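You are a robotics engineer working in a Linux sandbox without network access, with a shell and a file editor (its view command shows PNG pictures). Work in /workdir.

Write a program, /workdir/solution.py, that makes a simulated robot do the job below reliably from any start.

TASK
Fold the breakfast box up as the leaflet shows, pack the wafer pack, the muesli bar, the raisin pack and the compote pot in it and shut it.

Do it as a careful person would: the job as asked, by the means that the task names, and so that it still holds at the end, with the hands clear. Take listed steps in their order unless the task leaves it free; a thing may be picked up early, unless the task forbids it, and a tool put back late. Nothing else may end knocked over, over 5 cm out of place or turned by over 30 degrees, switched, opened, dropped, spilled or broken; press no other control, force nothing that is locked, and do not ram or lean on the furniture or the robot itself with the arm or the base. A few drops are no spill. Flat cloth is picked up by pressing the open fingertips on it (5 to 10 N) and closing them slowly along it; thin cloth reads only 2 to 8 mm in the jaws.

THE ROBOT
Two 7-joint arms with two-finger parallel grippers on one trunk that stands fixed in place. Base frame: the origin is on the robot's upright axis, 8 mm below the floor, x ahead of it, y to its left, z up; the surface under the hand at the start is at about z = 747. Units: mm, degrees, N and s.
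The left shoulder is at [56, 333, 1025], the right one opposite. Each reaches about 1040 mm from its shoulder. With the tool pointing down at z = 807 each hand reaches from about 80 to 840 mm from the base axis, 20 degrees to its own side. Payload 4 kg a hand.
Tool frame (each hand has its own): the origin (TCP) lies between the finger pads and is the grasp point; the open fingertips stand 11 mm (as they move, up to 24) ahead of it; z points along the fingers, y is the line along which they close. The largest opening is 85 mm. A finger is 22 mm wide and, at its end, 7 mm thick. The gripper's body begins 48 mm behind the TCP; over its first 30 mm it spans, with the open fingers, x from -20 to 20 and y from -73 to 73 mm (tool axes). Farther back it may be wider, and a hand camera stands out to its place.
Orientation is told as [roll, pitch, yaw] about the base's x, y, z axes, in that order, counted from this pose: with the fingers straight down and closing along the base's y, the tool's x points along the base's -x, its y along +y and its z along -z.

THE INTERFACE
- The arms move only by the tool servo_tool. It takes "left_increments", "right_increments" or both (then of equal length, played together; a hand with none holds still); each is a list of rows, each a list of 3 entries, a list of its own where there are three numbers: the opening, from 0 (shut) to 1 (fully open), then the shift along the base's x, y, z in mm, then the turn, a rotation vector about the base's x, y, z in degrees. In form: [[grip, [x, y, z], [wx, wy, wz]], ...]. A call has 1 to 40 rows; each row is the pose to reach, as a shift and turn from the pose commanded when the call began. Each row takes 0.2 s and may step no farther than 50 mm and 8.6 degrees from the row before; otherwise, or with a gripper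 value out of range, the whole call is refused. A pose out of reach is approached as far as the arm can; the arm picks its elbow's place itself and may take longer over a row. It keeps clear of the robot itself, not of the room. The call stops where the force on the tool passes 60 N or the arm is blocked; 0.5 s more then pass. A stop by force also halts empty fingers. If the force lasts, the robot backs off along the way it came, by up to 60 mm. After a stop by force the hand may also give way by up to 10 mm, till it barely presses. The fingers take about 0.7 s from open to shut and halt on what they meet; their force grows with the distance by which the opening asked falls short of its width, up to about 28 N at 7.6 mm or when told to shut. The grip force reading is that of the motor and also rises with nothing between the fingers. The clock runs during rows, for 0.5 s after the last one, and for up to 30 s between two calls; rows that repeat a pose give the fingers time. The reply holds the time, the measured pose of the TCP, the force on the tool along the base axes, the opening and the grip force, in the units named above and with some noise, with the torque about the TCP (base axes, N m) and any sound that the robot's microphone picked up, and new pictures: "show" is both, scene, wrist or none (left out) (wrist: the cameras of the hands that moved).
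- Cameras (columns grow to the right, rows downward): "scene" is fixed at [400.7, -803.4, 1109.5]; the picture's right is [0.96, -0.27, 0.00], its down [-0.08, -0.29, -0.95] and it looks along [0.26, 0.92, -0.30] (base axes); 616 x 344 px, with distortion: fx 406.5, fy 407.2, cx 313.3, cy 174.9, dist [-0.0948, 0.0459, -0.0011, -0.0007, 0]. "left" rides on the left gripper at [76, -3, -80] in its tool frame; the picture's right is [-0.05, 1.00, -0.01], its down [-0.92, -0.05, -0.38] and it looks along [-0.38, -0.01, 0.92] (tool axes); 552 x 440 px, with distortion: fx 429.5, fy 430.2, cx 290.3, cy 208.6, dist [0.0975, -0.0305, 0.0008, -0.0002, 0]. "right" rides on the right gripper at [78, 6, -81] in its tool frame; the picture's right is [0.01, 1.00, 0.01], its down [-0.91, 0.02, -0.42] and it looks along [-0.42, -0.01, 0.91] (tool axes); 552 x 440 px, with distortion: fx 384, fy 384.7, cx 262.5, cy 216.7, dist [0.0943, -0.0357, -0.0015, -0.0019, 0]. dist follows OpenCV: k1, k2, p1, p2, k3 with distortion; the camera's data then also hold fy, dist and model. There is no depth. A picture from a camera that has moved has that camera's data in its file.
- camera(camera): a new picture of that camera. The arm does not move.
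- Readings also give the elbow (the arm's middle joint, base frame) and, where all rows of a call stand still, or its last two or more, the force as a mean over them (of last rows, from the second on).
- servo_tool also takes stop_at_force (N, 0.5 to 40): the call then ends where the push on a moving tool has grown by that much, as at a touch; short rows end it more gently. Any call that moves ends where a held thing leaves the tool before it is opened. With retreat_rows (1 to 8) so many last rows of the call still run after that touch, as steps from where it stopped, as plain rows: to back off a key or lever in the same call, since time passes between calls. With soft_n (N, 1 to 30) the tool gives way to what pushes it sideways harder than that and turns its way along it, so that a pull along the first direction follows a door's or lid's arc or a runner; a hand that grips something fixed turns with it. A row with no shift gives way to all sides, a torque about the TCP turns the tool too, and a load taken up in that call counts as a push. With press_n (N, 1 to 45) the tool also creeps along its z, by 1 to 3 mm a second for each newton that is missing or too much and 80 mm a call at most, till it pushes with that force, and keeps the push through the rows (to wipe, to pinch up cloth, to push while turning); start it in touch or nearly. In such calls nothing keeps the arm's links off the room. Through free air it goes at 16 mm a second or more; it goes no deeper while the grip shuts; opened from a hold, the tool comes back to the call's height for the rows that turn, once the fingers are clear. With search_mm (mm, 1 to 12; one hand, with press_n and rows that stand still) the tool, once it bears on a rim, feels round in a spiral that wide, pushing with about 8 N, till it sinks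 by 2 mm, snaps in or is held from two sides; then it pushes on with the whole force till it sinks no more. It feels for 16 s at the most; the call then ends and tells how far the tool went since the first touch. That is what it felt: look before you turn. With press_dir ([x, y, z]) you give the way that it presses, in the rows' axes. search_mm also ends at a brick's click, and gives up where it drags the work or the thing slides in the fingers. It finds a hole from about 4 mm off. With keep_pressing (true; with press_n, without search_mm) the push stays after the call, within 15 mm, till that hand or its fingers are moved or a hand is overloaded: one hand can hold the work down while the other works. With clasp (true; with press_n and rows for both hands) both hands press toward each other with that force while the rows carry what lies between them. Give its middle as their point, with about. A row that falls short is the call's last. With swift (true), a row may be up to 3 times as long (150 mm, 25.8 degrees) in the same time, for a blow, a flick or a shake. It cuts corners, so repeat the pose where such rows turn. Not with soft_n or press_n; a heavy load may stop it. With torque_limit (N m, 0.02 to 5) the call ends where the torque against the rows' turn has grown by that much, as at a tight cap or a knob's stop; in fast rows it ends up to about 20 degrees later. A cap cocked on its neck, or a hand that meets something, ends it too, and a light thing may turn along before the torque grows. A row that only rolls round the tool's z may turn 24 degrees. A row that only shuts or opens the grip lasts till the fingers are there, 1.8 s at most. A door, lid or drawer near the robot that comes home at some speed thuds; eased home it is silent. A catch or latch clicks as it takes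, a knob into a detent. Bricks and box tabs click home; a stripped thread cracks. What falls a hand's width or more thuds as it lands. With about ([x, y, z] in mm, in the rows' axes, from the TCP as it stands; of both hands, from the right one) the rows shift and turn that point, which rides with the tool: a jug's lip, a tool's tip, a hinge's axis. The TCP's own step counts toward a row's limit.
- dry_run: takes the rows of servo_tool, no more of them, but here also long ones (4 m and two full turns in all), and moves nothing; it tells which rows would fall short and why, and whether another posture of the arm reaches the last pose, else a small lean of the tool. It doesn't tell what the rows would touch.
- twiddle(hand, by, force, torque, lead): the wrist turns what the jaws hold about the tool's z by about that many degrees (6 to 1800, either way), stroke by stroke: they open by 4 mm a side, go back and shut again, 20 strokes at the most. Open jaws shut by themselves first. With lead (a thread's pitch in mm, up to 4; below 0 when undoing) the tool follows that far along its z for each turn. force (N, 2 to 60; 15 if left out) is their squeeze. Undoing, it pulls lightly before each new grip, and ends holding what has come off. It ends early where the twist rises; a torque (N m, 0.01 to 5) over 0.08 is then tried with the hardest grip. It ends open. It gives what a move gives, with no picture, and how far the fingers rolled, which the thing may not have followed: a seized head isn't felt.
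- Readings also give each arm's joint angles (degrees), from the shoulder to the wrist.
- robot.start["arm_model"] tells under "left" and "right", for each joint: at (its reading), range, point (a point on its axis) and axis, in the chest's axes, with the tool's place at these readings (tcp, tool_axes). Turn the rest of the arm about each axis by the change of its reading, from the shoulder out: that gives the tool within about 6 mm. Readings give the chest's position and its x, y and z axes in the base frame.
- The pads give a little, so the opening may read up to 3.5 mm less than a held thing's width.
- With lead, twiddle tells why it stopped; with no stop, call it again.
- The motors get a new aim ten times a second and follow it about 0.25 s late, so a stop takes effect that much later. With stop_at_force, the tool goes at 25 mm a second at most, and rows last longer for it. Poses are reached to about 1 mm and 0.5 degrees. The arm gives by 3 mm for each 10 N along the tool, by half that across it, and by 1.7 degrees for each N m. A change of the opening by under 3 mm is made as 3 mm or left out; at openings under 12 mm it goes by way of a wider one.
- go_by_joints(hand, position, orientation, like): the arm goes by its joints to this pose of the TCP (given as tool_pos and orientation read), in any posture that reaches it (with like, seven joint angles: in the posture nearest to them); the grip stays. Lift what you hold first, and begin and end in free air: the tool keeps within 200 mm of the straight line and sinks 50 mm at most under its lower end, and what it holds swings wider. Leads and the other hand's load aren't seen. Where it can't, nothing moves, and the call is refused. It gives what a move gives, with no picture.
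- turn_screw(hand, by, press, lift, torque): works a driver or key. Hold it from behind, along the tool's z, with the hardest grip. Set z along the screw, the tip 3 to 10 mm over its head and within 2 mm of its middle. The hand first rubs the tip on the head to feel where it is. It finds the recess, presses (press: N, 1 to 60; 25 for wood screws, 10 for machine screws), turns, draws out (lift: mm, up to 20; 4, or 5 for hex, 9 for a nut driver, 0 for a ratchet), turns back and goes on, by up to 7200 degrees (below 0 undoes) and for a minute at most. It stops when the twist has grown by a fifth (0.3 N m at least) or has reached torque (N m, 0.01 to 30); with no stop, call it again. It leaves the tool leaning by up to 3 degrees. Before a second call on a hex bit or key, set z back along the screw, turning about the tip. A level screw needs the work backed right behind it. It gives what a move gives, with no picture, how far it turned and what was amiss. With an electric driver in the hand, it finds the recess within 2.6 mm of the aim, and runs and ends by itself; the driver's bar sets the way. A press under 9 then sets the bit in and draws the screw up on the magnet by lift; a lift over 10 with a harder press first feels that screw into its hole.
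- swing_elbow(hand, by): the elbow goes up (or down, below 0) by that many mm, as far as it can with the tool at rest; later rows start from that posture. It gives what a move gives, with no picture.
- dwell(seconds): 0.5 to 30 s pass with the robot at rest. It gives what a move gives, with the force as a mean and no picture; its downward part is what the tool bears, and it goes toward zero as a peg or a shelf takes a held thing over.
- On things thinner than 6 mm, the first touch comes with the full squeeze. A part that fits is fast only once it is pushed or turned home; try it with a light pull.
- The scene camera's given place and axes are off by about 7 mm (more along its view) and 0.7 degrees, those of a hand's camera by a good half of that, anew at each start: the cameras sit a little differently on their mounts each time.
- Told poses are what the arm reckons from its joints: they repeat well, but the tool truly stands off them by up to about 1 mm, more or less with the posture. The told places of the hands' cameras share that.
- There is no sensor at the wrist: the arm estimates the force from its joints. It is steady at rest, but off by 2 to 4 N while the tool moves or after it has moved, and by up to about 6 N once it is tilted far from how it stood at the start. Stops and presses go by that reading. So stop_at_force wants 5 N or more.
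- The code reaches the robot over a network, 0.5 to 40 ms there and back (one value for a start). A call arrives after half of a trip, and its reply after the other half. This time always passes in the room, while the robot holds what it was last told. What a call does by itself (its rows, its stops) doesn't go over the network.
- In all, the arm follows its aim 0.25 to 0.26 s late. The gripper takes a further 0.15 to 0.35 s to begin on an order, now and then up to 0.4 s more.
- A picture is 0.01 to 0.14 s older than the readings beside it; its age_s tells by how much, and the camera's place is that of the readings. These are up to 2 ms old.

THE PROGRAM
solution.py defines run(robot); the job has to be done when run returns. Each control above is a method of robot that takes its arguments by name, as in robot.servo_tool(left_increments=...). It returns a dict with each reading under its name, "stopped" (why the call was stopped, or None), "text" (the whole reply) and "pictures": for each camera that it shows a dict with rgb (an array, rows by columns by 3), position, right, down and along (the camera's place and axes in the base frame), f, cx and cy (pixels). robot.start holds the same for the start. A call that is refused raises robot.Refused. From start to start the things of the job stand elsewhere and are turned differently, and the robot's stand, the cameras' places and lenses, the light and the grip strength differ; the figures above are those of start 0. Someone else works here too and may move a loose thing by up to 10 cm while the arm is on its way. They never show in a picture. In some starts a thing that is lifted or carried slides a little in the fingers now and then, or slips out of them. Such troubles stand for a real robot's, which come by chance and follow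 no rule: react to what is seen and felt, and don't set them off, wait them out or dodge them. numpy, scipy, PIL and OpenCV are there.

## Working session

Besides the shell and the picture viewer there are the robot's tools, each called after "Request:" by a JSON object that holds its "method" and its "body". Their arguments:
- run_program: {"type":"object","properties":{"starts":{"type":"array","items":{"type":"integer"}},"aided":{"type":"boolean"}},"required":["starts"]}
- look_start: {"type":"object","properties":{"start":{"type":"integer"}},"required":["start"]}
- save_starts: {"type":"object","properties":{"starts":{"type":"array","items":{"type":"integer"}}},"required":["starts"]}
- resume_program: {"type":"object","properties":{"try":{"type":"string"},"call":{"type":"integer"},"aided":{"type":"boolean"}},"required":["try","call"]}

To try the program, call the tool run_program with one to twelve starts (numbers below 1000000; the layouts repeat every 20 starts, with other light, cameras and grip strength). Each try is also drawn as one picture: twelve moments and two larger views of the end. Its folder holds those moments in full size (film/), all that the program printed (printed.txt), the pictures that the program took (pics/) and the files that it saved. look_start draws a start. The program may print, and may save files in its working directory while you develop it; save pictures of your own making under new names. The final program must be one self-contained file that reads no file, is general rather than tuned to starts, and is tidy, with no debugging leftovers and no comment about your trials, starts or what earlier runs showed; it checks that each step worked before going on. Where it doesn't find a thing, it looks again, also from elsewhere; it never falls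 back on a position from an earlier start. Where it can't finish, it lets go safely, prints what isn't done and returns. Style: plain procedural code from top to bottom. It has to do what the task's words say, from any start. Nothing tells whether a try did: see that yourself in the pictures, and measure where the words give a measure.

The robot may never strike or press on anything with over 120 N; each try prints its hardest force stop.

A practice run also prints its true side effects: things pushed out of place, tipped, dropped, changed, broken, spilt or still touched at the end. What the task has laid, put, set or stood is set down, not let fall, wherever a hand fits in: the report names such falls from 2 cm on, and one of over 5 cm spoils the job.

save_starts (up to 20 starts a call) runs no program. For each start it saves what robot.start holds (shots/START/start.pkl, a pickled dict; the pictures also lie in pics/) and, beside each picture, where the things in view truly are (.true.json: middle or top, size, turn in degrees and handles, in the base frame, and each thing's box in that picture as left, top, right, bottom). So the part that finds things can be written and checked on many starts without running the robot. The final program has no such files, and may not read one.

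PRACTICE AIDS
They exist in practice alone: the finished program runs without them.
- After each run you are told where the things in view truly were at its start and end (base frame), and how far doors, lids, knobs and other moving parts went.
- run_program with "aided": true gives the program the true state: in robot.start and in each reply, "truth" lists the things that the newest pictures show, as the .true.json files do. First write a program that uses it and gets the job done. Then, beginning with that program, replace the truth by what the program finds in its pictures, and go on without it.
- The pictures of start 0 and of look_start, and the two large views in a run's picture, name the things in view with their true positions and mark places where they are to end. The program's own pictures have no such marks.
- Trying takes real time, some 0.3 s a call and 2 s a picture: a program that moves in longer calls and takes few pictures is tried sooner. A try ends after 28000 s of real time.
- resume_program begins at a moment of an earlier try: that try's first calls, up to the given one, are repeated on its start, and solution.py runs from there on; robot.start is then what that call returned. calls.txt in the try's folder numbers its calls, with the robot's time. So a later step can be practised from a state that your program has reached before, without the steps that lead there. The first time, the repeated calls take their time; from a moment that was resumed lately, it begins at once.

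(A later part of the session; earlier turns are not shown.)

```bash
cd /workdir && cat dev/j2.py
```

```text
# ---------------------------------------------------------------- folding

def look_at_box(end, v, *crease):
    """The hand of that end looks at the box about v, and the box frame is set anew. Gives the picture.
    crease: a panel that was just bent, with the least and the most angle that it may stand at."""
    hand = S[ENDS[end]]

    def fits():
        for searches in ((14, 6), (6, 3)):
            if crease:
                measure(pic, *crease)
            elif "base" in S["angles"]:
                measure(pic, "base", 0, 65)
            share = fit_box([pic], searches=searches)
        return share > 0.6 - 0.05 * attempt

    if "far side" in S["angles"] and "far side" not in S["locked"]:
        S["angles"]["far side"] = min(S["angles"]["far side"], 76)  # seen edge-on, its sag would pass for a shift of the box
    for attempt in range(5):
        z = lean(end * (20, 8)[attempt % 2]) + 0.15 * U
        travel(hand, looking(hand, world([0, v, 20]), 400 + 25 * attempt, tips_at([0, 0, 0], z)[1]), 130)
        pic, box, angles = take(hand), S["box"], dict(S["angles"])
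        if fits():
            return pic
        set_box(*box)
        S["angles"] = dict(angles)
        search_box([pic], box[2] + np.arange(-45, 46, 3))
        if np.linalg.norm(S["box"][:2] - box[:2]) > 200 or not fits():
            set_box(*box)
            S["angles"] = angles
    raise RuntimeError("the box was lost from sight")


def angle_of(name, least, most, end, v):
    look_at_box(end, v, name, least, most)
    return S["angles"][name]


def on_lid(angle):
    return tips_at(-86.6 * V + rot(U, -angle) @ [0, -113.4, 12], lean(20))


def rock_back():
    """The front hand presses the raised lid down to the table; the light tray tips up as it goes."""
    travel(S["front"], on_lid(78), 150)
    move({S["front"]: [on_lid(a) for a in np.linspace(65, 0, 6)]}, step=10)
    S["angles"].update({"base": 44, "back wall": 0, "lid": 0})


def hold(end, v, force, tilt=25):
    """The hand of that end pins the card to the table at v; the other hand then sees where it lies."""
    hand, z = S[ENDS[end]], lean(end * tilt)
    for _ in range(3):
        if v < -140:
            rock_back()
        spot, above = world([0, v, 0]), tips_at([0, v, 12], z)
        travel(hand, above, 130, step=30)
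        pressed = forced(hand, tips_at([0, v, 2.5], z), -force * W)
        S["pinning"], S["hold"] = (hand, pressed, above), (end, v, force, tilt)
        stopped = move({hand: [tips_at([0, v, 3], z), pressed]}, step=8)["stopped"]
        move({hand: S["cmd"][hand]}, hold=3, press_n=force, press_dir=[0, 0, -1], keep_pressing=True)
        look_at_box(-end, v - 60 * end)
        if not stopped and np.linalg.norm(world([0, v, 0]) - spot) < 10:
            return
        lift_off(120)
        look_at_box(-end, v - 60 * end)
    raise RuntimeError("the box couldn't be held down")


def lift_off(by):
    hand, pressed, above = S.pop("pinning")
    S["cmd"][hand] = pressed
    move({hand: raised(above, 8)}, step=15)
    true_up(hand)
    if by > 50 and "base" in S["angles"]:
        move({hand: [on_lid(a) for a in np.linspace(13, 65, 5)]}, step=10)
        S["angles"].update({"back wall": 32, "lid": 14})
    else:
        move({hand: raised(above, by)})


def keep_hold():
    """Pins the card anew if the holding hand has been knocked off it."""
    if S["last"][S["pinning"][0] + "_contact_force"][2] < 15:
        lift_off(110)
        look_at_box(*S["hold"][:2])
        hold(*S["hold"])


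def unhold(end, v):
    lift_off(110)
    look_at_box(end, v + 60 * end)


def mind_table_edge(point, margin):
    """The fingers can't get hold of a cut edge that lies just inside the table's edge; so the pinning hand first shifts the box."""
    lip = (world(point) - S["edge"][0]) @ S["edge"][1] - 4
    if abs(lip) < margin:
        end, v, _, tilt = S["hold"]
        hand, by = S[ENDS[end]], np.copysign(margin + 4, lip) - lip
        way = (0, 2.5, -20 * W), (by, 2.5, np.copysign(8, by) * U - 20 * W), (by, 2.5, -20 * W), (by, 12, 0 * W)
        lift_off(8)
        move({hand: [forced(hand, tips_at([u, v, w], lean(end * tilt)), force) for u, w, force in way]}, step=4)
        set_box(*(S["box"] + by * S["axes"] @ U))
        hold(*S["hold"])


def raise_edge(hand, hinge, out, along, radius, x, push, lift, rest=0.0, shut=True):
    """Lifts a flat panel by its cut edge: two fingertips press on that edge and step down it in turn as it rises."""
    def at(finger, angle, below, n, up, rise, ahead, opening=36, off=0):
        closing = unit(along * 42 + W * rise - out * ahead)
        facing = unit((out - closing * (out @ closing)) * [1, 1, 0])
        facing = unit(facing - closing * (facing @ closing))
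        z = np.cross(closing, facing)
        edge = hinge + (radius + off) * np.cos(np.radians(angle)) * out + (radius * np.sin(np.radians(angle)) - below) * W
        middle = edge + 21 * finger * along + 11 * facing - closing * finger * (opening / 2 + 3)
        return forced(hand, tips_at(middle, -z * np.sign(z[2]), facing * np.sign(facing @ x), opening), up * W - n * out)

    step = np.degrees(np.arcsin(7 / radius))
    if rest < step:
        travel(hand, at(1, 0, -8, 0, 0, -1, 5, off=10), 115, step=30)
        move({hand: [at(1, 0, 0, 0, -3, -1, 5, off=8), at(1, 0, 0.5, 0, -4, -1, 5), at(1, 0, 0.5, push, -4, -1, 5)]}, step=5)
        move({hand: [at(1, step, 0, push, lift / 2, 7, 5), at(1, step, 0, push, lift / 2, 7, 0),
                     at(-1, step, 7, 0.8 * push, lift / 2, 7, -5)]}, step=4, turn=3)
    else:
        travel(hand, at(-1, min(rest, 40), 7, 0, 0, 7, -5, off=20), 115, step=30)
    arc = [(a, k) for a, k in ((14, 1), (22, 1), (30, 0.7), (38, 0.35), (47, 0)) if a > min(rest, 40)]
    move({hand: [at(-1, a, 7, 0.7 * push, lift, 7 * k, -5 * k, 36 * k if shut else 36) for a, k in arc]}, step=radius / 7)


def crease(end, name, middle, along, x, wanted, seconds):
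    """Raises a panel and bends it on so far that it springs back to about the wanted angle."""
    hand, (_, out, place, outline) = S[ENDS[end]], PANELS[name]
    radius = (np.array(outline) @ out[:2]).max() - place
    hinge, top, rest = out * place + middle, wanted / 0.72 + 31, 0.0

    def at(angle, force, r=radius - 10):
        turn = rot(np.cross(out, W), angle)
        point = hinge - 34 * along + 1.5 * W + turn @ (r * out - 1.5 * W)
        return forced(hand, corner_at(point, -out, 0.17 * along - W, x), force * turn @ W)

    for attempt in range(4):
        keep_hold()
        if rest < 8:
            mind_table_edge(hinge + radius * out + 21 * along, 8 + 4 * attempt)
        raise_edge(hand, hinge, out, along, radius, x, 15, 3, rest)
        move({hand: [at(a, 6) for a in np.linspace(60, top, 6)]}, step=12)
        wait(seconds)
        clear = at(0.4 * top, 0, radius + 5)
        move({hand: [at(a, 0) for a in np.linspace(top - 20, 0.5 * top, 4)] + [clear, raised(clear, 50)]}, step=20)
        S["angles"].update({ear: -13 for ear, (parent, *_) in PANELS.items() if parent == name})
        rest = angle_of(name, 0, wanted + 14, end, hinge[1] + 45 * end)
        if rest > wanted - 8:
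            return
        top += min(wanted - rest, 8) * (rest > wanted / 2)
    raise RuntimeError(f"the {name} of the box wouldn't stay up")


def fold_ear(end, side):
    """The finger starts low and rises as it goes round: the side wall mustn't tip in, or the ear's corner jams on the floor."""
    hand, name, z = S[ENDS[end]], f"{SIDES[side]} {ENDS[end]} ear", lean(8 * end)

    def at(angle, gap=0):
        turn = rot(np.cross(side * U, W), 90) @ rot(np.cross(end * V, W), angle)
        face, hinge = turn @ W, [side * 97, end * 83.2, np.interp(angle, [0, 90], [11, 27])]
        point = hinge + turn @ (np.interp(angle, [50, 100], [48, 40]) * end * V)
        return tips_at(point - face * (1.5 + gap + 11 * abs(face[0]) + 10 * abs(face[1])), z)

    for _ in range(3):
        keep_hold()
        travel(hand, at(-60, 8), 120, step=30)
        if move({hand: [at(a) for a in np.linspace(-45, 155, 14)]}, step=15, stop_at_force=16)["stopped"]:
            move({hand: [at(10, 8), raised(at(10, 8), 75)]}, step=20)
        else:
            wait(3)
            move({hand: [at(135), at(110, 8), raised(at(110, 8), 65)]}, step=20)
        if angle_of(name, -30, 110, end, 60 * end) > 65:
            S["locked"].append(name)
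            return
    raise RuntimeError(f"the {name} of the box wouldn't stay in")


def fold_sides_and_ears():
    hold(-1, -15, 42)
    crease(1, "far side", 6 * V, -V, U, 88, 4)
    unhold(-1, -15)
    hold(1, 15, 42)
    crease(-1, "near side", -6 * V, V, U, 88, 4)
    lift_off(8)
    hold(1, 45, 35)
    fold_ear(-1, 1)
    fold_ear(-1, -1)
    unhold(1, 45)
    hold(-1, -68, 38, 32)
    fold_ear(1, -1)
    fold_ear(1, 1)


def right_sides():
    hand = S["front"]
    for side in SIDES:
        way = [forced(hand, corner_at([side * u, 55, w], -side * U, lean(10)), -side * n * U)
               for u, w, n in ((120, 40, 0), (97, 40, 4), (110, 42, 0), (110, 95, 0))]
        travel(hand, way[0], 125, step=30)
        move({hand: way[1:] + [tips_at([0, 110, 100], lean(10))]})


def raise_front_wall():
    """Bends the front wall up against the ears; it springs about half way back."""
    hand, rest = S["front"], 0.0

    def at(angle, radius):
        return corner_at(86.6 * V + rot(U, angle) @ (radius * V), -V, x=V, opening=36)

    for _ in range(4):
        keep_hold()
        raise_edge(hand, 86.6 * V, V, U, 109.7, V, 12, 1.5, rest, shut=False)
        move({hand: [at(54, 100), at(68, 96), at(84, 92), at(99, 92)]}, step=15, hold=2)
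        move({hand: [at(84, 92), at(60, 98), at(36, 150)]}, step=20)
        rest = angle_of("front wall", 0, 60, 1, 50)
        if rest > 30:
            return
    raise RuntimeError("the front wall couldn't be raised")


def roll_front_wall():
    """Creases the wall's top in the fork of the fingers, stands the wall up, rolls it over the ears and pinches the tabs home."""
    hand = S["front"]

    def outer(v, w, tilt, opening, force=(0, 0, 0)):
        return jaws_at(1, v, w, tilt, opening, force, finger=1)

    def behind_wall(angle, tilt, opening):
        turn = rot(U, angle)
        return outer(*([0, 86.6, 1.5] + turn @ [0, 47, 0] + 1.5 * turn[2, 1] * V)[1:], tilt, opening, 5 * turn @ W)

    def astride(radius, opening):
        return jaws_at(1, *(86.6 * V + rot(U, S["angles"]["front wall"]) @ (radius * V))[1:], 40, opening)

    travel(hand, astride(135, 50), 150)
    move({hand: [astride(90, 50), astride(52, 30), outer(128.5, 30.5, 40, 6)]}, step=12, hold=3)
    move({hand: [jaws_at(1, 131, 28, 20, 6), jaws_at(1, 135, 24, 0, 6), jaws_at(1, 138, 14, -40, 6, (0, 2, -6))]}, step=15)
    wait(3)
    move({hand: [jaws_at(1, 140, 26, 15, 6), jaws_at(1, 146, 28, 25, 45), outer(150, 10, 45, 85)]}, step=15)
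    move({hand: [behind_wall(a, tilt, 85) for a, tilt in ((10, 45), (30, 52), (50, 60), (70, 66), (88, 66))]}, step=12)
    move({hand: [behind_wall(89, 68, opening) for opening in range(82, 45, -4)]}, hold=1)
    move({hand: [outer(89, 47, 40, 47, (0, -2, -3)), outer(89, 45, 15, 46, -8 * W), outer(89, 42, 0, 44, -8 * W)]}, turn=5)
    for w, opening in ((29, 37), (22, 26), (3, 27)):
        move({hand: outer(88.5, w, 0, opening, -opening / 6 * W)}, step=4, hold=1)
    move({hand: [outer(88.5, 3, 0, 18, -4 * W), jaws_at(1, 83.2, 3, 0, 0, -4 * W)]}, step=3, hold=2)
    for push in (9, 16, 22):
        pinched = move({hand: jaws_at(1, 83.2, 3, 0, 0, (0, push, -6))}, step=2, hold=4)[hand + "_opening"]
        if pinched < 11:
            break
    move({hand: [jaws_at(1, 83.2, 3, 0, 0), jaws_at(1, 83.2, 8, 0, 30)]}, hold=4)
    move({hand: [jaws_at(1, 83.2, 75, 0, 30), jaws_at(1, 82, 70, 0, 0)]}, hold=3)
    move({hand: [jaws_at(1, 82, 57, 0, 0), jaws_at(1, 82, 56, 0, 0, -20 * W)]}, step=4)
    move({hand: jaws_at(1, 82, 110, 0, 0)})
    if not 6 < pinched < 12:
        raise RuntimeError("the front wall's tabs didn't go into their slots")
    for name in ("front wall", "wall top", "inner wall", "far side", "near side", "far front ear", "near front ear"):
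        S["angles"][name] = 89.7
        S["locked"].append(name)


def fold_front_wall():
    right_sides()
    raise_front_wall()
    roll_front_wall()
    look_at_box(1, 40)
    unhold(-1, -68)


def on_front_wall(tilt, opening, w=36):
    """The jaws astride the front wall, with the box rocked back by tilt or, below 0, tipped forward."""
    pivot = -87 * np.sign(tilt) * V
    return jaws_at(1, *(pivot + rot(U, tilt) @ ([0, 83, w] - pivot))[1:], -tilt, opening)


def take_front_wall():
    tilt = S["angles"].get("base", 0)
    travel(S["front"], on_front_wall(tilt, 36, 80), 130)
    move({S["front"]: [on_front_wall(tilt, 36), on_front_wall(tilt, 0)]}, step=15, hold=4)


def leave_front_wall():
    pose = S["cmd"][S["front"]]
    move({S["front"]: raised(pose, 0, 30)}, hold=4)
    move({S["front"]: raised(pose, 75, 30)})


def tilt_box(start, goal):
    move({S["front"]: [on_front_wall(tilt, 0) for tilt in np.linspace(start, goal, 5)[1:]]}, step=12)


def push_back_wall_up():
    """Gets under the lid while the front hand tips the box; then stands the back wall up with one finger, while the other bears the lid."""
    hand = S["back"]
    tilt_box(0, -15)
    move({hand: [jaws_at(-1, -395, 150, 60, 0), jaws_at(-1, -370, 35, 68, 0), jaws_at(-1, -315, 35, 68, 0)]}, step=25)
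    tilt_box(-15, 0)
    move({hand: [jaws_at(-1, *(-86.6 * V - rot(U, -a) @ (r * V))[1:], 68, 0) for a, r in ((18, 232), (32, 230), (45, 205), (55, 150))]}, step=20)
    move({hand: [jaws_at(-1, -135, 112, 72, 80, finger=-1), jaws_at(-1, -88.1, 38, 72, 80, 6 * V, finger=1)]}, step=8)
    wait(5)
    move({hand: [jaws_at(-1, -150, 38, 72, 80, finger=1), jaws_at(-1, -260, 38, 72, 40, finger=1)]}, step=20)
    move({hand: [jaws_at(-1, -330, 70, 65, 40), jaws_at(-1, -360, 270, 30, 85)]})


def lid_is_up():
    S["locked"] = [name for name in S["locked"] if name not in ("back wall", "lid")]
    S["angles"].update({"back wall": 40, "lid": 20})
    angle = angle_of("back wall", 0, 70, 1, -40)
    S["locked"] += ["back wall", "lid"]
    return angle + S["angles"]["lid"] > 35


def raise_lid():
    for _ in range(3):
        take_front_wall()
        look_at_box(-1, -60)
        push_back_wall_up()
        leave_front_wall()
        if lid_is_up():
            return
    raise RuntimeError("the lid wouldn't stay up")


def fold_wings_and_flap():
    """Rocks the box back onto its lid, so that the table backs these folds, and afterward stands it on its base again."""
    hold(1, -200, 42, 20)
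    crease(-1, "flap", 0 * U, U, -V, 50, 0.5)
    for side in SIDES.values():
        crease(-1, side + " wing", -236 * V, V, U, 96, 4)
    S["locked"] += ["flap", "far wing", "near wing"]
    stand_back(S["back"])
    unhold(1, -100)
    take_front_wall()
    tilt_box(S["angles"].pop("base"), 0)
    leave_front_wall()
    if not lid_is_up():
        raise_lid()


# ---------------------------------------------------------------- packing and shutting

def see_packed(name):
    """The food's corners in the box frame, as the front hand sees them; None if it isn't in the box where it was put."""
    pic = look_at_box(1, 0)
    place, fit = fit_food([pic], name, S["food"][name], 30, FLOOR)
    if fit < 0.6 or np.abs(in_box([*place[:2], 0])[:2]).max() > 85:
        return None
    S["food"][name] = place
    return in_box(food_corners(name, place))


def shove(name, side):
    """Pushes a long pack toward that side wall, leaving room for the lid's wing. Gives how far from the middle it then begins."""
    hand, width = S["front"], S["food"][name][4]
    for attempt in range(5):
        corners = see_packed(name)
        if corners is None:
            break
        inner, v = (corners[:, 0] * side).min(), corners[:, 1].mean()
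        if inner > 73 - width - attempt:
            return inner
        way = [corner_at([side * u, v, w], side * U, opening=40) for u, w in ((inner - 6, 9), (79 - width, 9), (74 - width, 10), (74 - width, 70))]
        travel(hand, way[0], 120, step=30)
        move({hand: way[1:3]}, step=6)
        move({hand: way[3]})
        S["food"][name][:2] = world([side * (76 - width / 2), v, 0])[:2]
    raise RuntimeError(f"the {name} couldn't be pushed aside in the box")


def draw_box_to(place):
    look_at_box(1, 0)
    take_front_wall()
    set_box(*place)
    move({S["front"]: jaws_at(1, 83, 36, 0, 0)}, step=8, turn=2)
    leave_front_wall()
    look_at_box(1, 0)
    stand_back(S["front"])


def draw_aside(name):
    """Draws a food a little way off what it lies against, with the fingers open and the hand leaning. False if they don't fit."""
    hand, pose = choose_grasp(name, False, (8, -8, 16, -16))
    if hand is None:
        return False
    pass_over(hand, raised(pose, 70))
    move({hand: pose}, step=5, stop_at_force=6)
    tcp, axes, opening = S["cmd"][hand]
    away = unit(axes[:, 1] * [1, 1, 0] * -axes[2, 1])
    move({hand: [(tcp + k * away + w * W, axes, opening) for k, w in ((28, 0), (24, 0), (24, 70))]}, step=8)
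    find_food(name)
    return True


def fetch(name):
    """Brings a food to where the fingers can take it upright; if need be, the box is drawn off it meanwhile. False if it can't be got at."""
    home, (u, v, _) = S["box"], in_box([*S["food"][name][:2], 0])
    away = S["axes"] @ (-20 * np.sign(u) * U if abs(v) < 87 else -50 * np.sign(v) * V)
    freed = park(name) or draw_aside(name)
    if not freed and max(abs(u), abs(v)) > 90:
        for k in range(1, 5):
            if not freed:
                draw_box_to(home + k * away)
                freed = park(name)
        draw_box_to(home)
    look_at_box(1, 0)
    return freed


def pack(name, u, face, along):
    """Sets the food in the box at u, its length that way, and its outer face at v = face (0: in the middle)."""
    for attempt in range(9):
        stand_back(*HANDS)
        taken = pick_up(name, True)
        if taken is None:
            if fetch(name):
                continue
            break
        hand, grasp = taken
        goal, x = [u, face - np.sign(face) * S["food"][name][4] / 2, 0], S["axes"] @ along
        stands = set_down(name, hand, grasp, world(goal), np.degrees(np.arctan2(x[1], x[0])), FLOOR)
        put_by(hand)
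        stand_back(hand)
        corners = see_packed(name)
        if corners is None:
            lid_is_up()
            find_food(name)
        elif stands and np.linalg.norm((corners.mean(0) - goal)[:2]) < 14 + attempt:
            return
    if see_packed(name) is None:
        raise RuntimeError(f"the {name} couldn't be set in the box")


def pack_food():
    """The long packs go along the side walls, and the small things in the lane between them."""
    for name, side in ((WAFERS, -1), (BAR, 1)):
        pack(name, side * (53 - S["food"][name][4] / 2), 0, V)
        shove(name, side)
    lane = (shove(BAR, 1) - shove(WAFERS, -1)) / 2
    pack(RAISINS, lane, -69, U)
    pack(POT, lane, 44, U)
    for name in FOOD:
        if see_packed(name) is None:
            raise RuntimeError(f"the {name} isn't to be seen in the box")


def tuck_lid_in():
    """The back hand bends the lid over between its two fingers, while the front hand steadies the box and then tucks the flap in.
    Tells whether the lid was felt to go right down."""
    front, back = S["front"], S["back"]

    def finger(v, w, force=(0, 0, 0)):
        return forced(front, corner_at([0, v, w], -V, lean(42)), force)

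    def bending(angle, force=(0, 6, -2)):
        above = 16.5 + 1.5 * np.tan(np.radians(angle / 2))
        return jaws_at(-1, -88.1, 38, 90 - angle + np.degrees(np.arcsin(above * np.sin(np.radians(angle)) / 80)), 80, force, finger=1)

    move({front: [finger(110, 100), finger(100, 30), finger(88.6, 30)]})
    move({back: [jaws_at(-1, -340, 250, 30, 80), jaws_at(-1, -330, 80, 65, 80), jaws_at(-1, -260, 38, 72, 80, finger=1)]})
    move({back: jaws_at(-1, -125, 38, 72, 80, finger=1)}, step=20)
    move({back: jaws_at(-1, -88.1, 38, 72, 80, 6 * V, finger=1)}, step=8)
    move({back: [bending(a) for a in (30, 45, 60)]}, turn=4)
    move({front: [finger(115, 40), finger(115, 125), finger(88, 118)]}, step=20)
    move({front: [finger(82, 100, -2 * V), finger(76, 84, -4 * V), finger(67, 72, -6 * V)], back: [bending(a) for a in (62, 66, 70)]}, step=6)
    move({front: finger(71, 59, -7 * V), back: bending(79, (0, 7, -6))}, step=4)
    move({front: [finger(90, 62), finger(95, 105), finger(55, 105)]}, step=15)
    move({front: finger(62, 56, -8 * W), back: bending(88)}, step=6)
    short = told_pose(wait(5), front)[0][2] - finger(62, 56)[0][2]
    move({front: finger(70, 120), back: jaws_at(-1, -130, 100, 14, 80, finger=1)}, step=10)
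    stand_back(back)
    return short < 2


def stands_out(pic):
    """The share of a strip round the box's outline that shows card, where it has the table behind it."""
    mask = draw_solids(pic["light"].shape, [project(pic, world(c)) for c in folded(S["angles"]).values()])
    strip = (cv2.dilate(mask, np.ones((19, 19))) - cv2.dilate(mask, np.ones((9, 9)))) * pic["open"] > 0.9
    counted = over_table(pic, np.argwhere(strip)[:, ::-1])
    return (card_map(pic)[strip][counted] > 0.6).sum() / max(counted.sum(), 1)


def is_shut():
    """Whether no card shows past the outline of a shut box, seen from the front and from the back."""
    S["angles"].update({"back wall": 88, "lid": 92, "flap": 88, "far back ear": 90, "near back ear": 90})
    S["locked"] = list(PANELS)
    pic = look_at_box(1, 0)
    stand_back(S["front"])
    return max(stands_out(pic), stands_out(look_from_behind(0, 50))) < 0.04


def shut_lid():
    if not lid_is_up():
        raise_lid()
    for _ in range(4):
        pressed_home = tuck_lid_in()
        wait(10)
        if is_shut() and pressed_home:
            return
    raise RuntimeError("the lid wouldn't stay shut")


# ---------------------------------------------------------------- the job

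STEPS = [
    (survey, "finding the box and the food"),
    (make_room, "making room"),
    (slide_blank, "drawing the box into reach"),
    (fold_sides_and_ears, "folding the sides and their ears"),
    (fold_front_wall, "folding and locking the front wall"),
    (raise_lid, "raising the back wall and the lid"),
    (fold_wings_and_flap, "folding the lid's wings and flap"),
    (pack_food, "packing the food"),
    (shut_lid, "shutting the box"),
]


def let_go():
    if S["held"]:
        put_by(S["held"])
    if "pinning" in S:
        lift_off(110)
    for hand in HANDS:
        release(hand)
    stand_back(*HANDS)


def run(robot):
    begin(robot)
    for number, (step, _) in enumerate(STEPS):
        try:
            step()
        except (RuntimeError, robot.Refused) as trouble:
            print(f"Stopped: {trouble}. Not done: {', '.join(what for _, what in STEPS[number:])}.")
            let_go()
            return
    print("The box is folded, packed and shut.")
```

```bash
cd /workdir && ./M && cat R && cat dev/shim.py
```

```text
#!/usr/bin/env python3
# R [run] : short report of each try
import sys,glob,re,os,pickle,numpy as np
r=sys.argv[1] if len(sys.argv)>1 else sorted(os.listdir('/workdir/runs'))[-1].split('_')[0]
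for d in sorted(glob.glob(f'/workdir/runs/{r}*'),key=lambda s:[int(x) for x in re.findall(r'\d+',s)]):
    L=open(d+'/log.txt').read().split('\n'); s=os.path.basename(d)+' '+([l for l in L if l.startswith('==')] or [''])[-1][3:]
    last={}
    for l in L:
        m=re.match(r'f see_packed\S* c\d+ (\w+) +q=([\d.]+) .*uv\[(.*?), (.*?)\]',l)
        if m: last[m[1]]=f"{m[1][0]}({float(m[3]):.0f},{float(m[4]):.0f})"
    s+=' '+' '.join(last.values())+' picks%d finds%d'%(sum(l.startswith('m pick_up:21') or l.startswith('m pick_up:22') for l in L),sum(l.startswith('m stand_back:3<find_food') for l in L))
    s+=' minq%.2f'%min(float(x) for l in L if l.startswith('b look') for x in re.findall(r'q=([\d.]+)',l))
    s+=' A '+','.join(re.findall(r' (-?[\d.]+)(?: true.*)?$',l)[0] for l in L if l.startswith('a '))
    s+=' shutq'+str(max([x for l in L if l.startswith('f shut') for x in re.findall(r'q=(-?[\d.]+)',l)],default=''))
    print(s)
    for l in L:
        if l.startswith('XX') or l.startswith('!!') and not re.search('feel_table|click, click',l):
            print('   ',re.sub(r'; the commanded.*|approached as far as the arm can: row \d+ |\(1 is at the shoulder\)|on the tool changed by as much as was asked','',l)[:150])
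import pickle, base64, zlib, sys, types, traceback, time
SHORT={'right side':'Rs','left side':'Ls','right front ear':'Rfe','left front ear':'Lfe','right back ear':'Rbe','left back ear':'Lbe','front wall':'Fw','wall top':'Top','inner wall':'In','back wall':'Bw','lid':'Lid','right lid wing':'Rw','left lid wing':'Lw','lid flap':'Fl'}
D={'calls':0,'truth':{},'shown':{}}
def note(s): open('log.txt','a').write(s+'\n')
def r1(x): return np.round(np.asarray(x,float),1).tolist()
def flat_truth(reply):
    t=reply.get('truth',[])
    return t.get('things',t) if isinstance(t,dict) else t
def true_name(n):
    far,near=('left','right') if S['front']=='left' else ('right','left')
    return 'breakfast box '+n.replace('far',far).replace('near',near).replace('wing','lid wing').replace('flap','lid flap')
def where():
    f=sys._getframe(2); out=[]
    while f and f.f_code.co_name!='run':
        if not f.f_code.co_name.startswith(('_','<')) and f.f_code.co_name not in('move','take','travel','call','fits','angle_of'): out.append(f'{f.f_code.co_name}:{f.f_lineno-f.f_code.co_firstlineno}')
        f=f.f_back
    return '<'.join(out[:2])
def changes(T):
    s=''
    for n,k in SHORT.items():
        t=T.get('breakfast box '+n)
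        if t and abs(t['now']-D['shown'].get(k,0))>1.5: s+=f" {k}={t['now']:.0f}"; D['shown'][k]=t['now']
    b=T.get('breakfast box')
    if b and 'box' in S: s+=f" box{r1(in_box(b['centre'])-[0,0,1.5])} {(b['yaw']-S['box'][2])%360-180:.1f}"+(f" tilt{b['tilt']}" if b.get('tilt') else '')
    return s
def _wrap(robot):
    ns=types.SimpleNamespace(start=robot.start,Refused=robot.Refused)
    for name in ('servo_tool','camera','dry_run','go_by_joints','dwell','swing_elbow'):
        def call(_n=name,**kw):
            r=getattr(robot,_n)(**kw); D['calls']+=1
            if _n=='servo_tool' and 'left the tool' in (r['stopped'] or ''): note('!h '+where()+' '+r['stopped'][:200])
            if _n=='go_by_joints': note(f"j {where()} c{D['calls']} {kw['hand']} {S['last'][kw['hand']+'_joint angles']} > {r[kw['hand']+'_joint angles']} {r['stopped']}")
            if _n=='camera':
                D['new']={t['name']:t for t in flat_truth(r)}; D['truth'].update(D['new'])
            return r
        setattr(ns,name,call)
    return ns
_move,_take,_fit_box,_fit_food=move,take,fit_box,fit_food
def move(paths,**k):
    r=_move(paths,**k); w=where(); s=f"m {w} c{D['calls']} t={r['time']:.0f}"
    if 'box' in S:
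        for h in paths:
            p,a=told_pose(r,h); s+=f" {h[0]}{r1(in_box(p+a[:,2]*tip_reach(min(85,r[h+'_opening']))))} F{np.round(np.array(r[h+'_contact_force'])@S['axes']).astype(int).tolist()} o{r[h+'_opening']} g{r[h+'_grip_force']:.0f}"
    if WATCH and any(x in w for x in WATCH):
        T={}
        for c in ('scene',*paths): S['robot'].camera(camera=c); T.update(D['new'])
        s+=changes(T)
    note(s)
    for l in r['text'].split('\n'):
        if 'reach' in l or 'stopped in' in l or 'heard' in l: note(f'!! {w} '+l[:170])
    return r
def take(camera):
    if D.get('aided'):
        for c in ('scene',*HANDS):
            if c!=camera and 'look_at_box' in where() and EXTRA: S['robot'].camera(camera=c)
    p=_take(camera)
    if EXTRA and 'look_at_box' in where():
        for n in PANELS:
            t=D['truth'].get(true_name(n),{}).get('now')
            if t is not None and (abs(t)>2 or n in S['angles']): S['angles'][n]=t
    with open('takes.pkl','ab') as f:
        pickle.dump(dict(call=D['calls'],where=where(),camera=camera,truth=dict(D['truth']),new=list(D['new']),last={k:v for k,v in S['last'].items() if k not in('pictures','truth','text','arm_model')},
            pic={k:v for k,v in p.items() if k in('f','fy','cx','cy','dist','told')},png=cv2.imencode('.png',p['rgb'])[1],S={k:S[k] for k in ('box','table','angles','locked','fix','grey','brown','food') if k in S}),f)
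    return p
def fit_box(pics,*a,**k):
    q=_fit_box(pics,*a,**k)
    if k.get('searches')!=(14,6): note(f"b {where()} c{D['calls']} q={q:.2f} {r1(S['box'])}"+changes(D['truth']))
    return q
def fit_food(pics,name,*a,**k):
    pl,q=_fit_food(pics,name,*a,**k); t=D['truth'].get(name)
    if pl is not None and (q>.5 or 'spot' not in where()): note(f"f {where()} c{D['calls']} {name[:6]} q={q:.2f} {np.round(pl[:5]).astype(int).tolist()} uv{r1(in_box([*pl[:2],0])[:2])}"+(f" err {r1(pl[:2]-t['centre'][:2])} w{pl[4]-t['size'][1]:.1f}" if t else ''))
    return pl,q
_angle_of=angle_of
def angle_of(name,*a):
    v=_angle_of(name,*a); t=D['truth'].get(true_name(name),{}).get('now')
    note(f"a {where()} c{D['calls']} {name} {v:.0f} true {t}"); return v
_measure=measure
def measure(pic,name,*a):
    v=_measure(pic,name,*a)
    if name=='lid': note(f"a {where()} lid {v}")
    return v
_stands_out=stands_out
def stands_out(pic):
    v=_stands_out(pic); note(f"s {pic['camera']} out {v:.3f}"); return v
def run(robot):
    robot=_wrap(robot); begin(robot); first=0; D['aided']='truth' in robot.start
    D['truth'].update({t['name']:t for t in flat_truth(robot.start)})
    steps=[f if callable(f) else f[0] for f in STEPS]
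    if RESUME:
        st=pickle.loads(zlib.decompress(base64.b64decode(RESUME[1]))); D['calls']=st.pop('calls'); S.update(st); names=[f.__name__ for f in steps]; first=names.index(RESUME[0])+1 if RESUME[0] in names else 0
        set_box(*S['box'])
        if S.pop('stale',0): [resync(h) for h in HANDS]
    for f in steps[first:]:
        try: f()
        except Exception as e:
            note('XX '+f.__name__+' '+(repr(e) if isinstance(e,RuntimeError) else traceback.format_exc()[-700:])); return
        S['last']=robot.dwell(seconds=0.5)
        st={k:v for k,v in S.items() if k not in('robot','last')}; st['calls']=D['calls']
        st['start']={**S['start'],'pictures':{c:{k:v for k,v in p.items() if k!='rgb'} for c,p in S['start']['pictures'].items()}}
        open(f'state_{f.__name__}.pkl','wb').write(zlib.compress(pickle.dumps(st)))
        note(f"== {f.__name__} c{D['calls']} t={S['last']['time']:.0f}")
        if f.__name__==UNTIL: break
```

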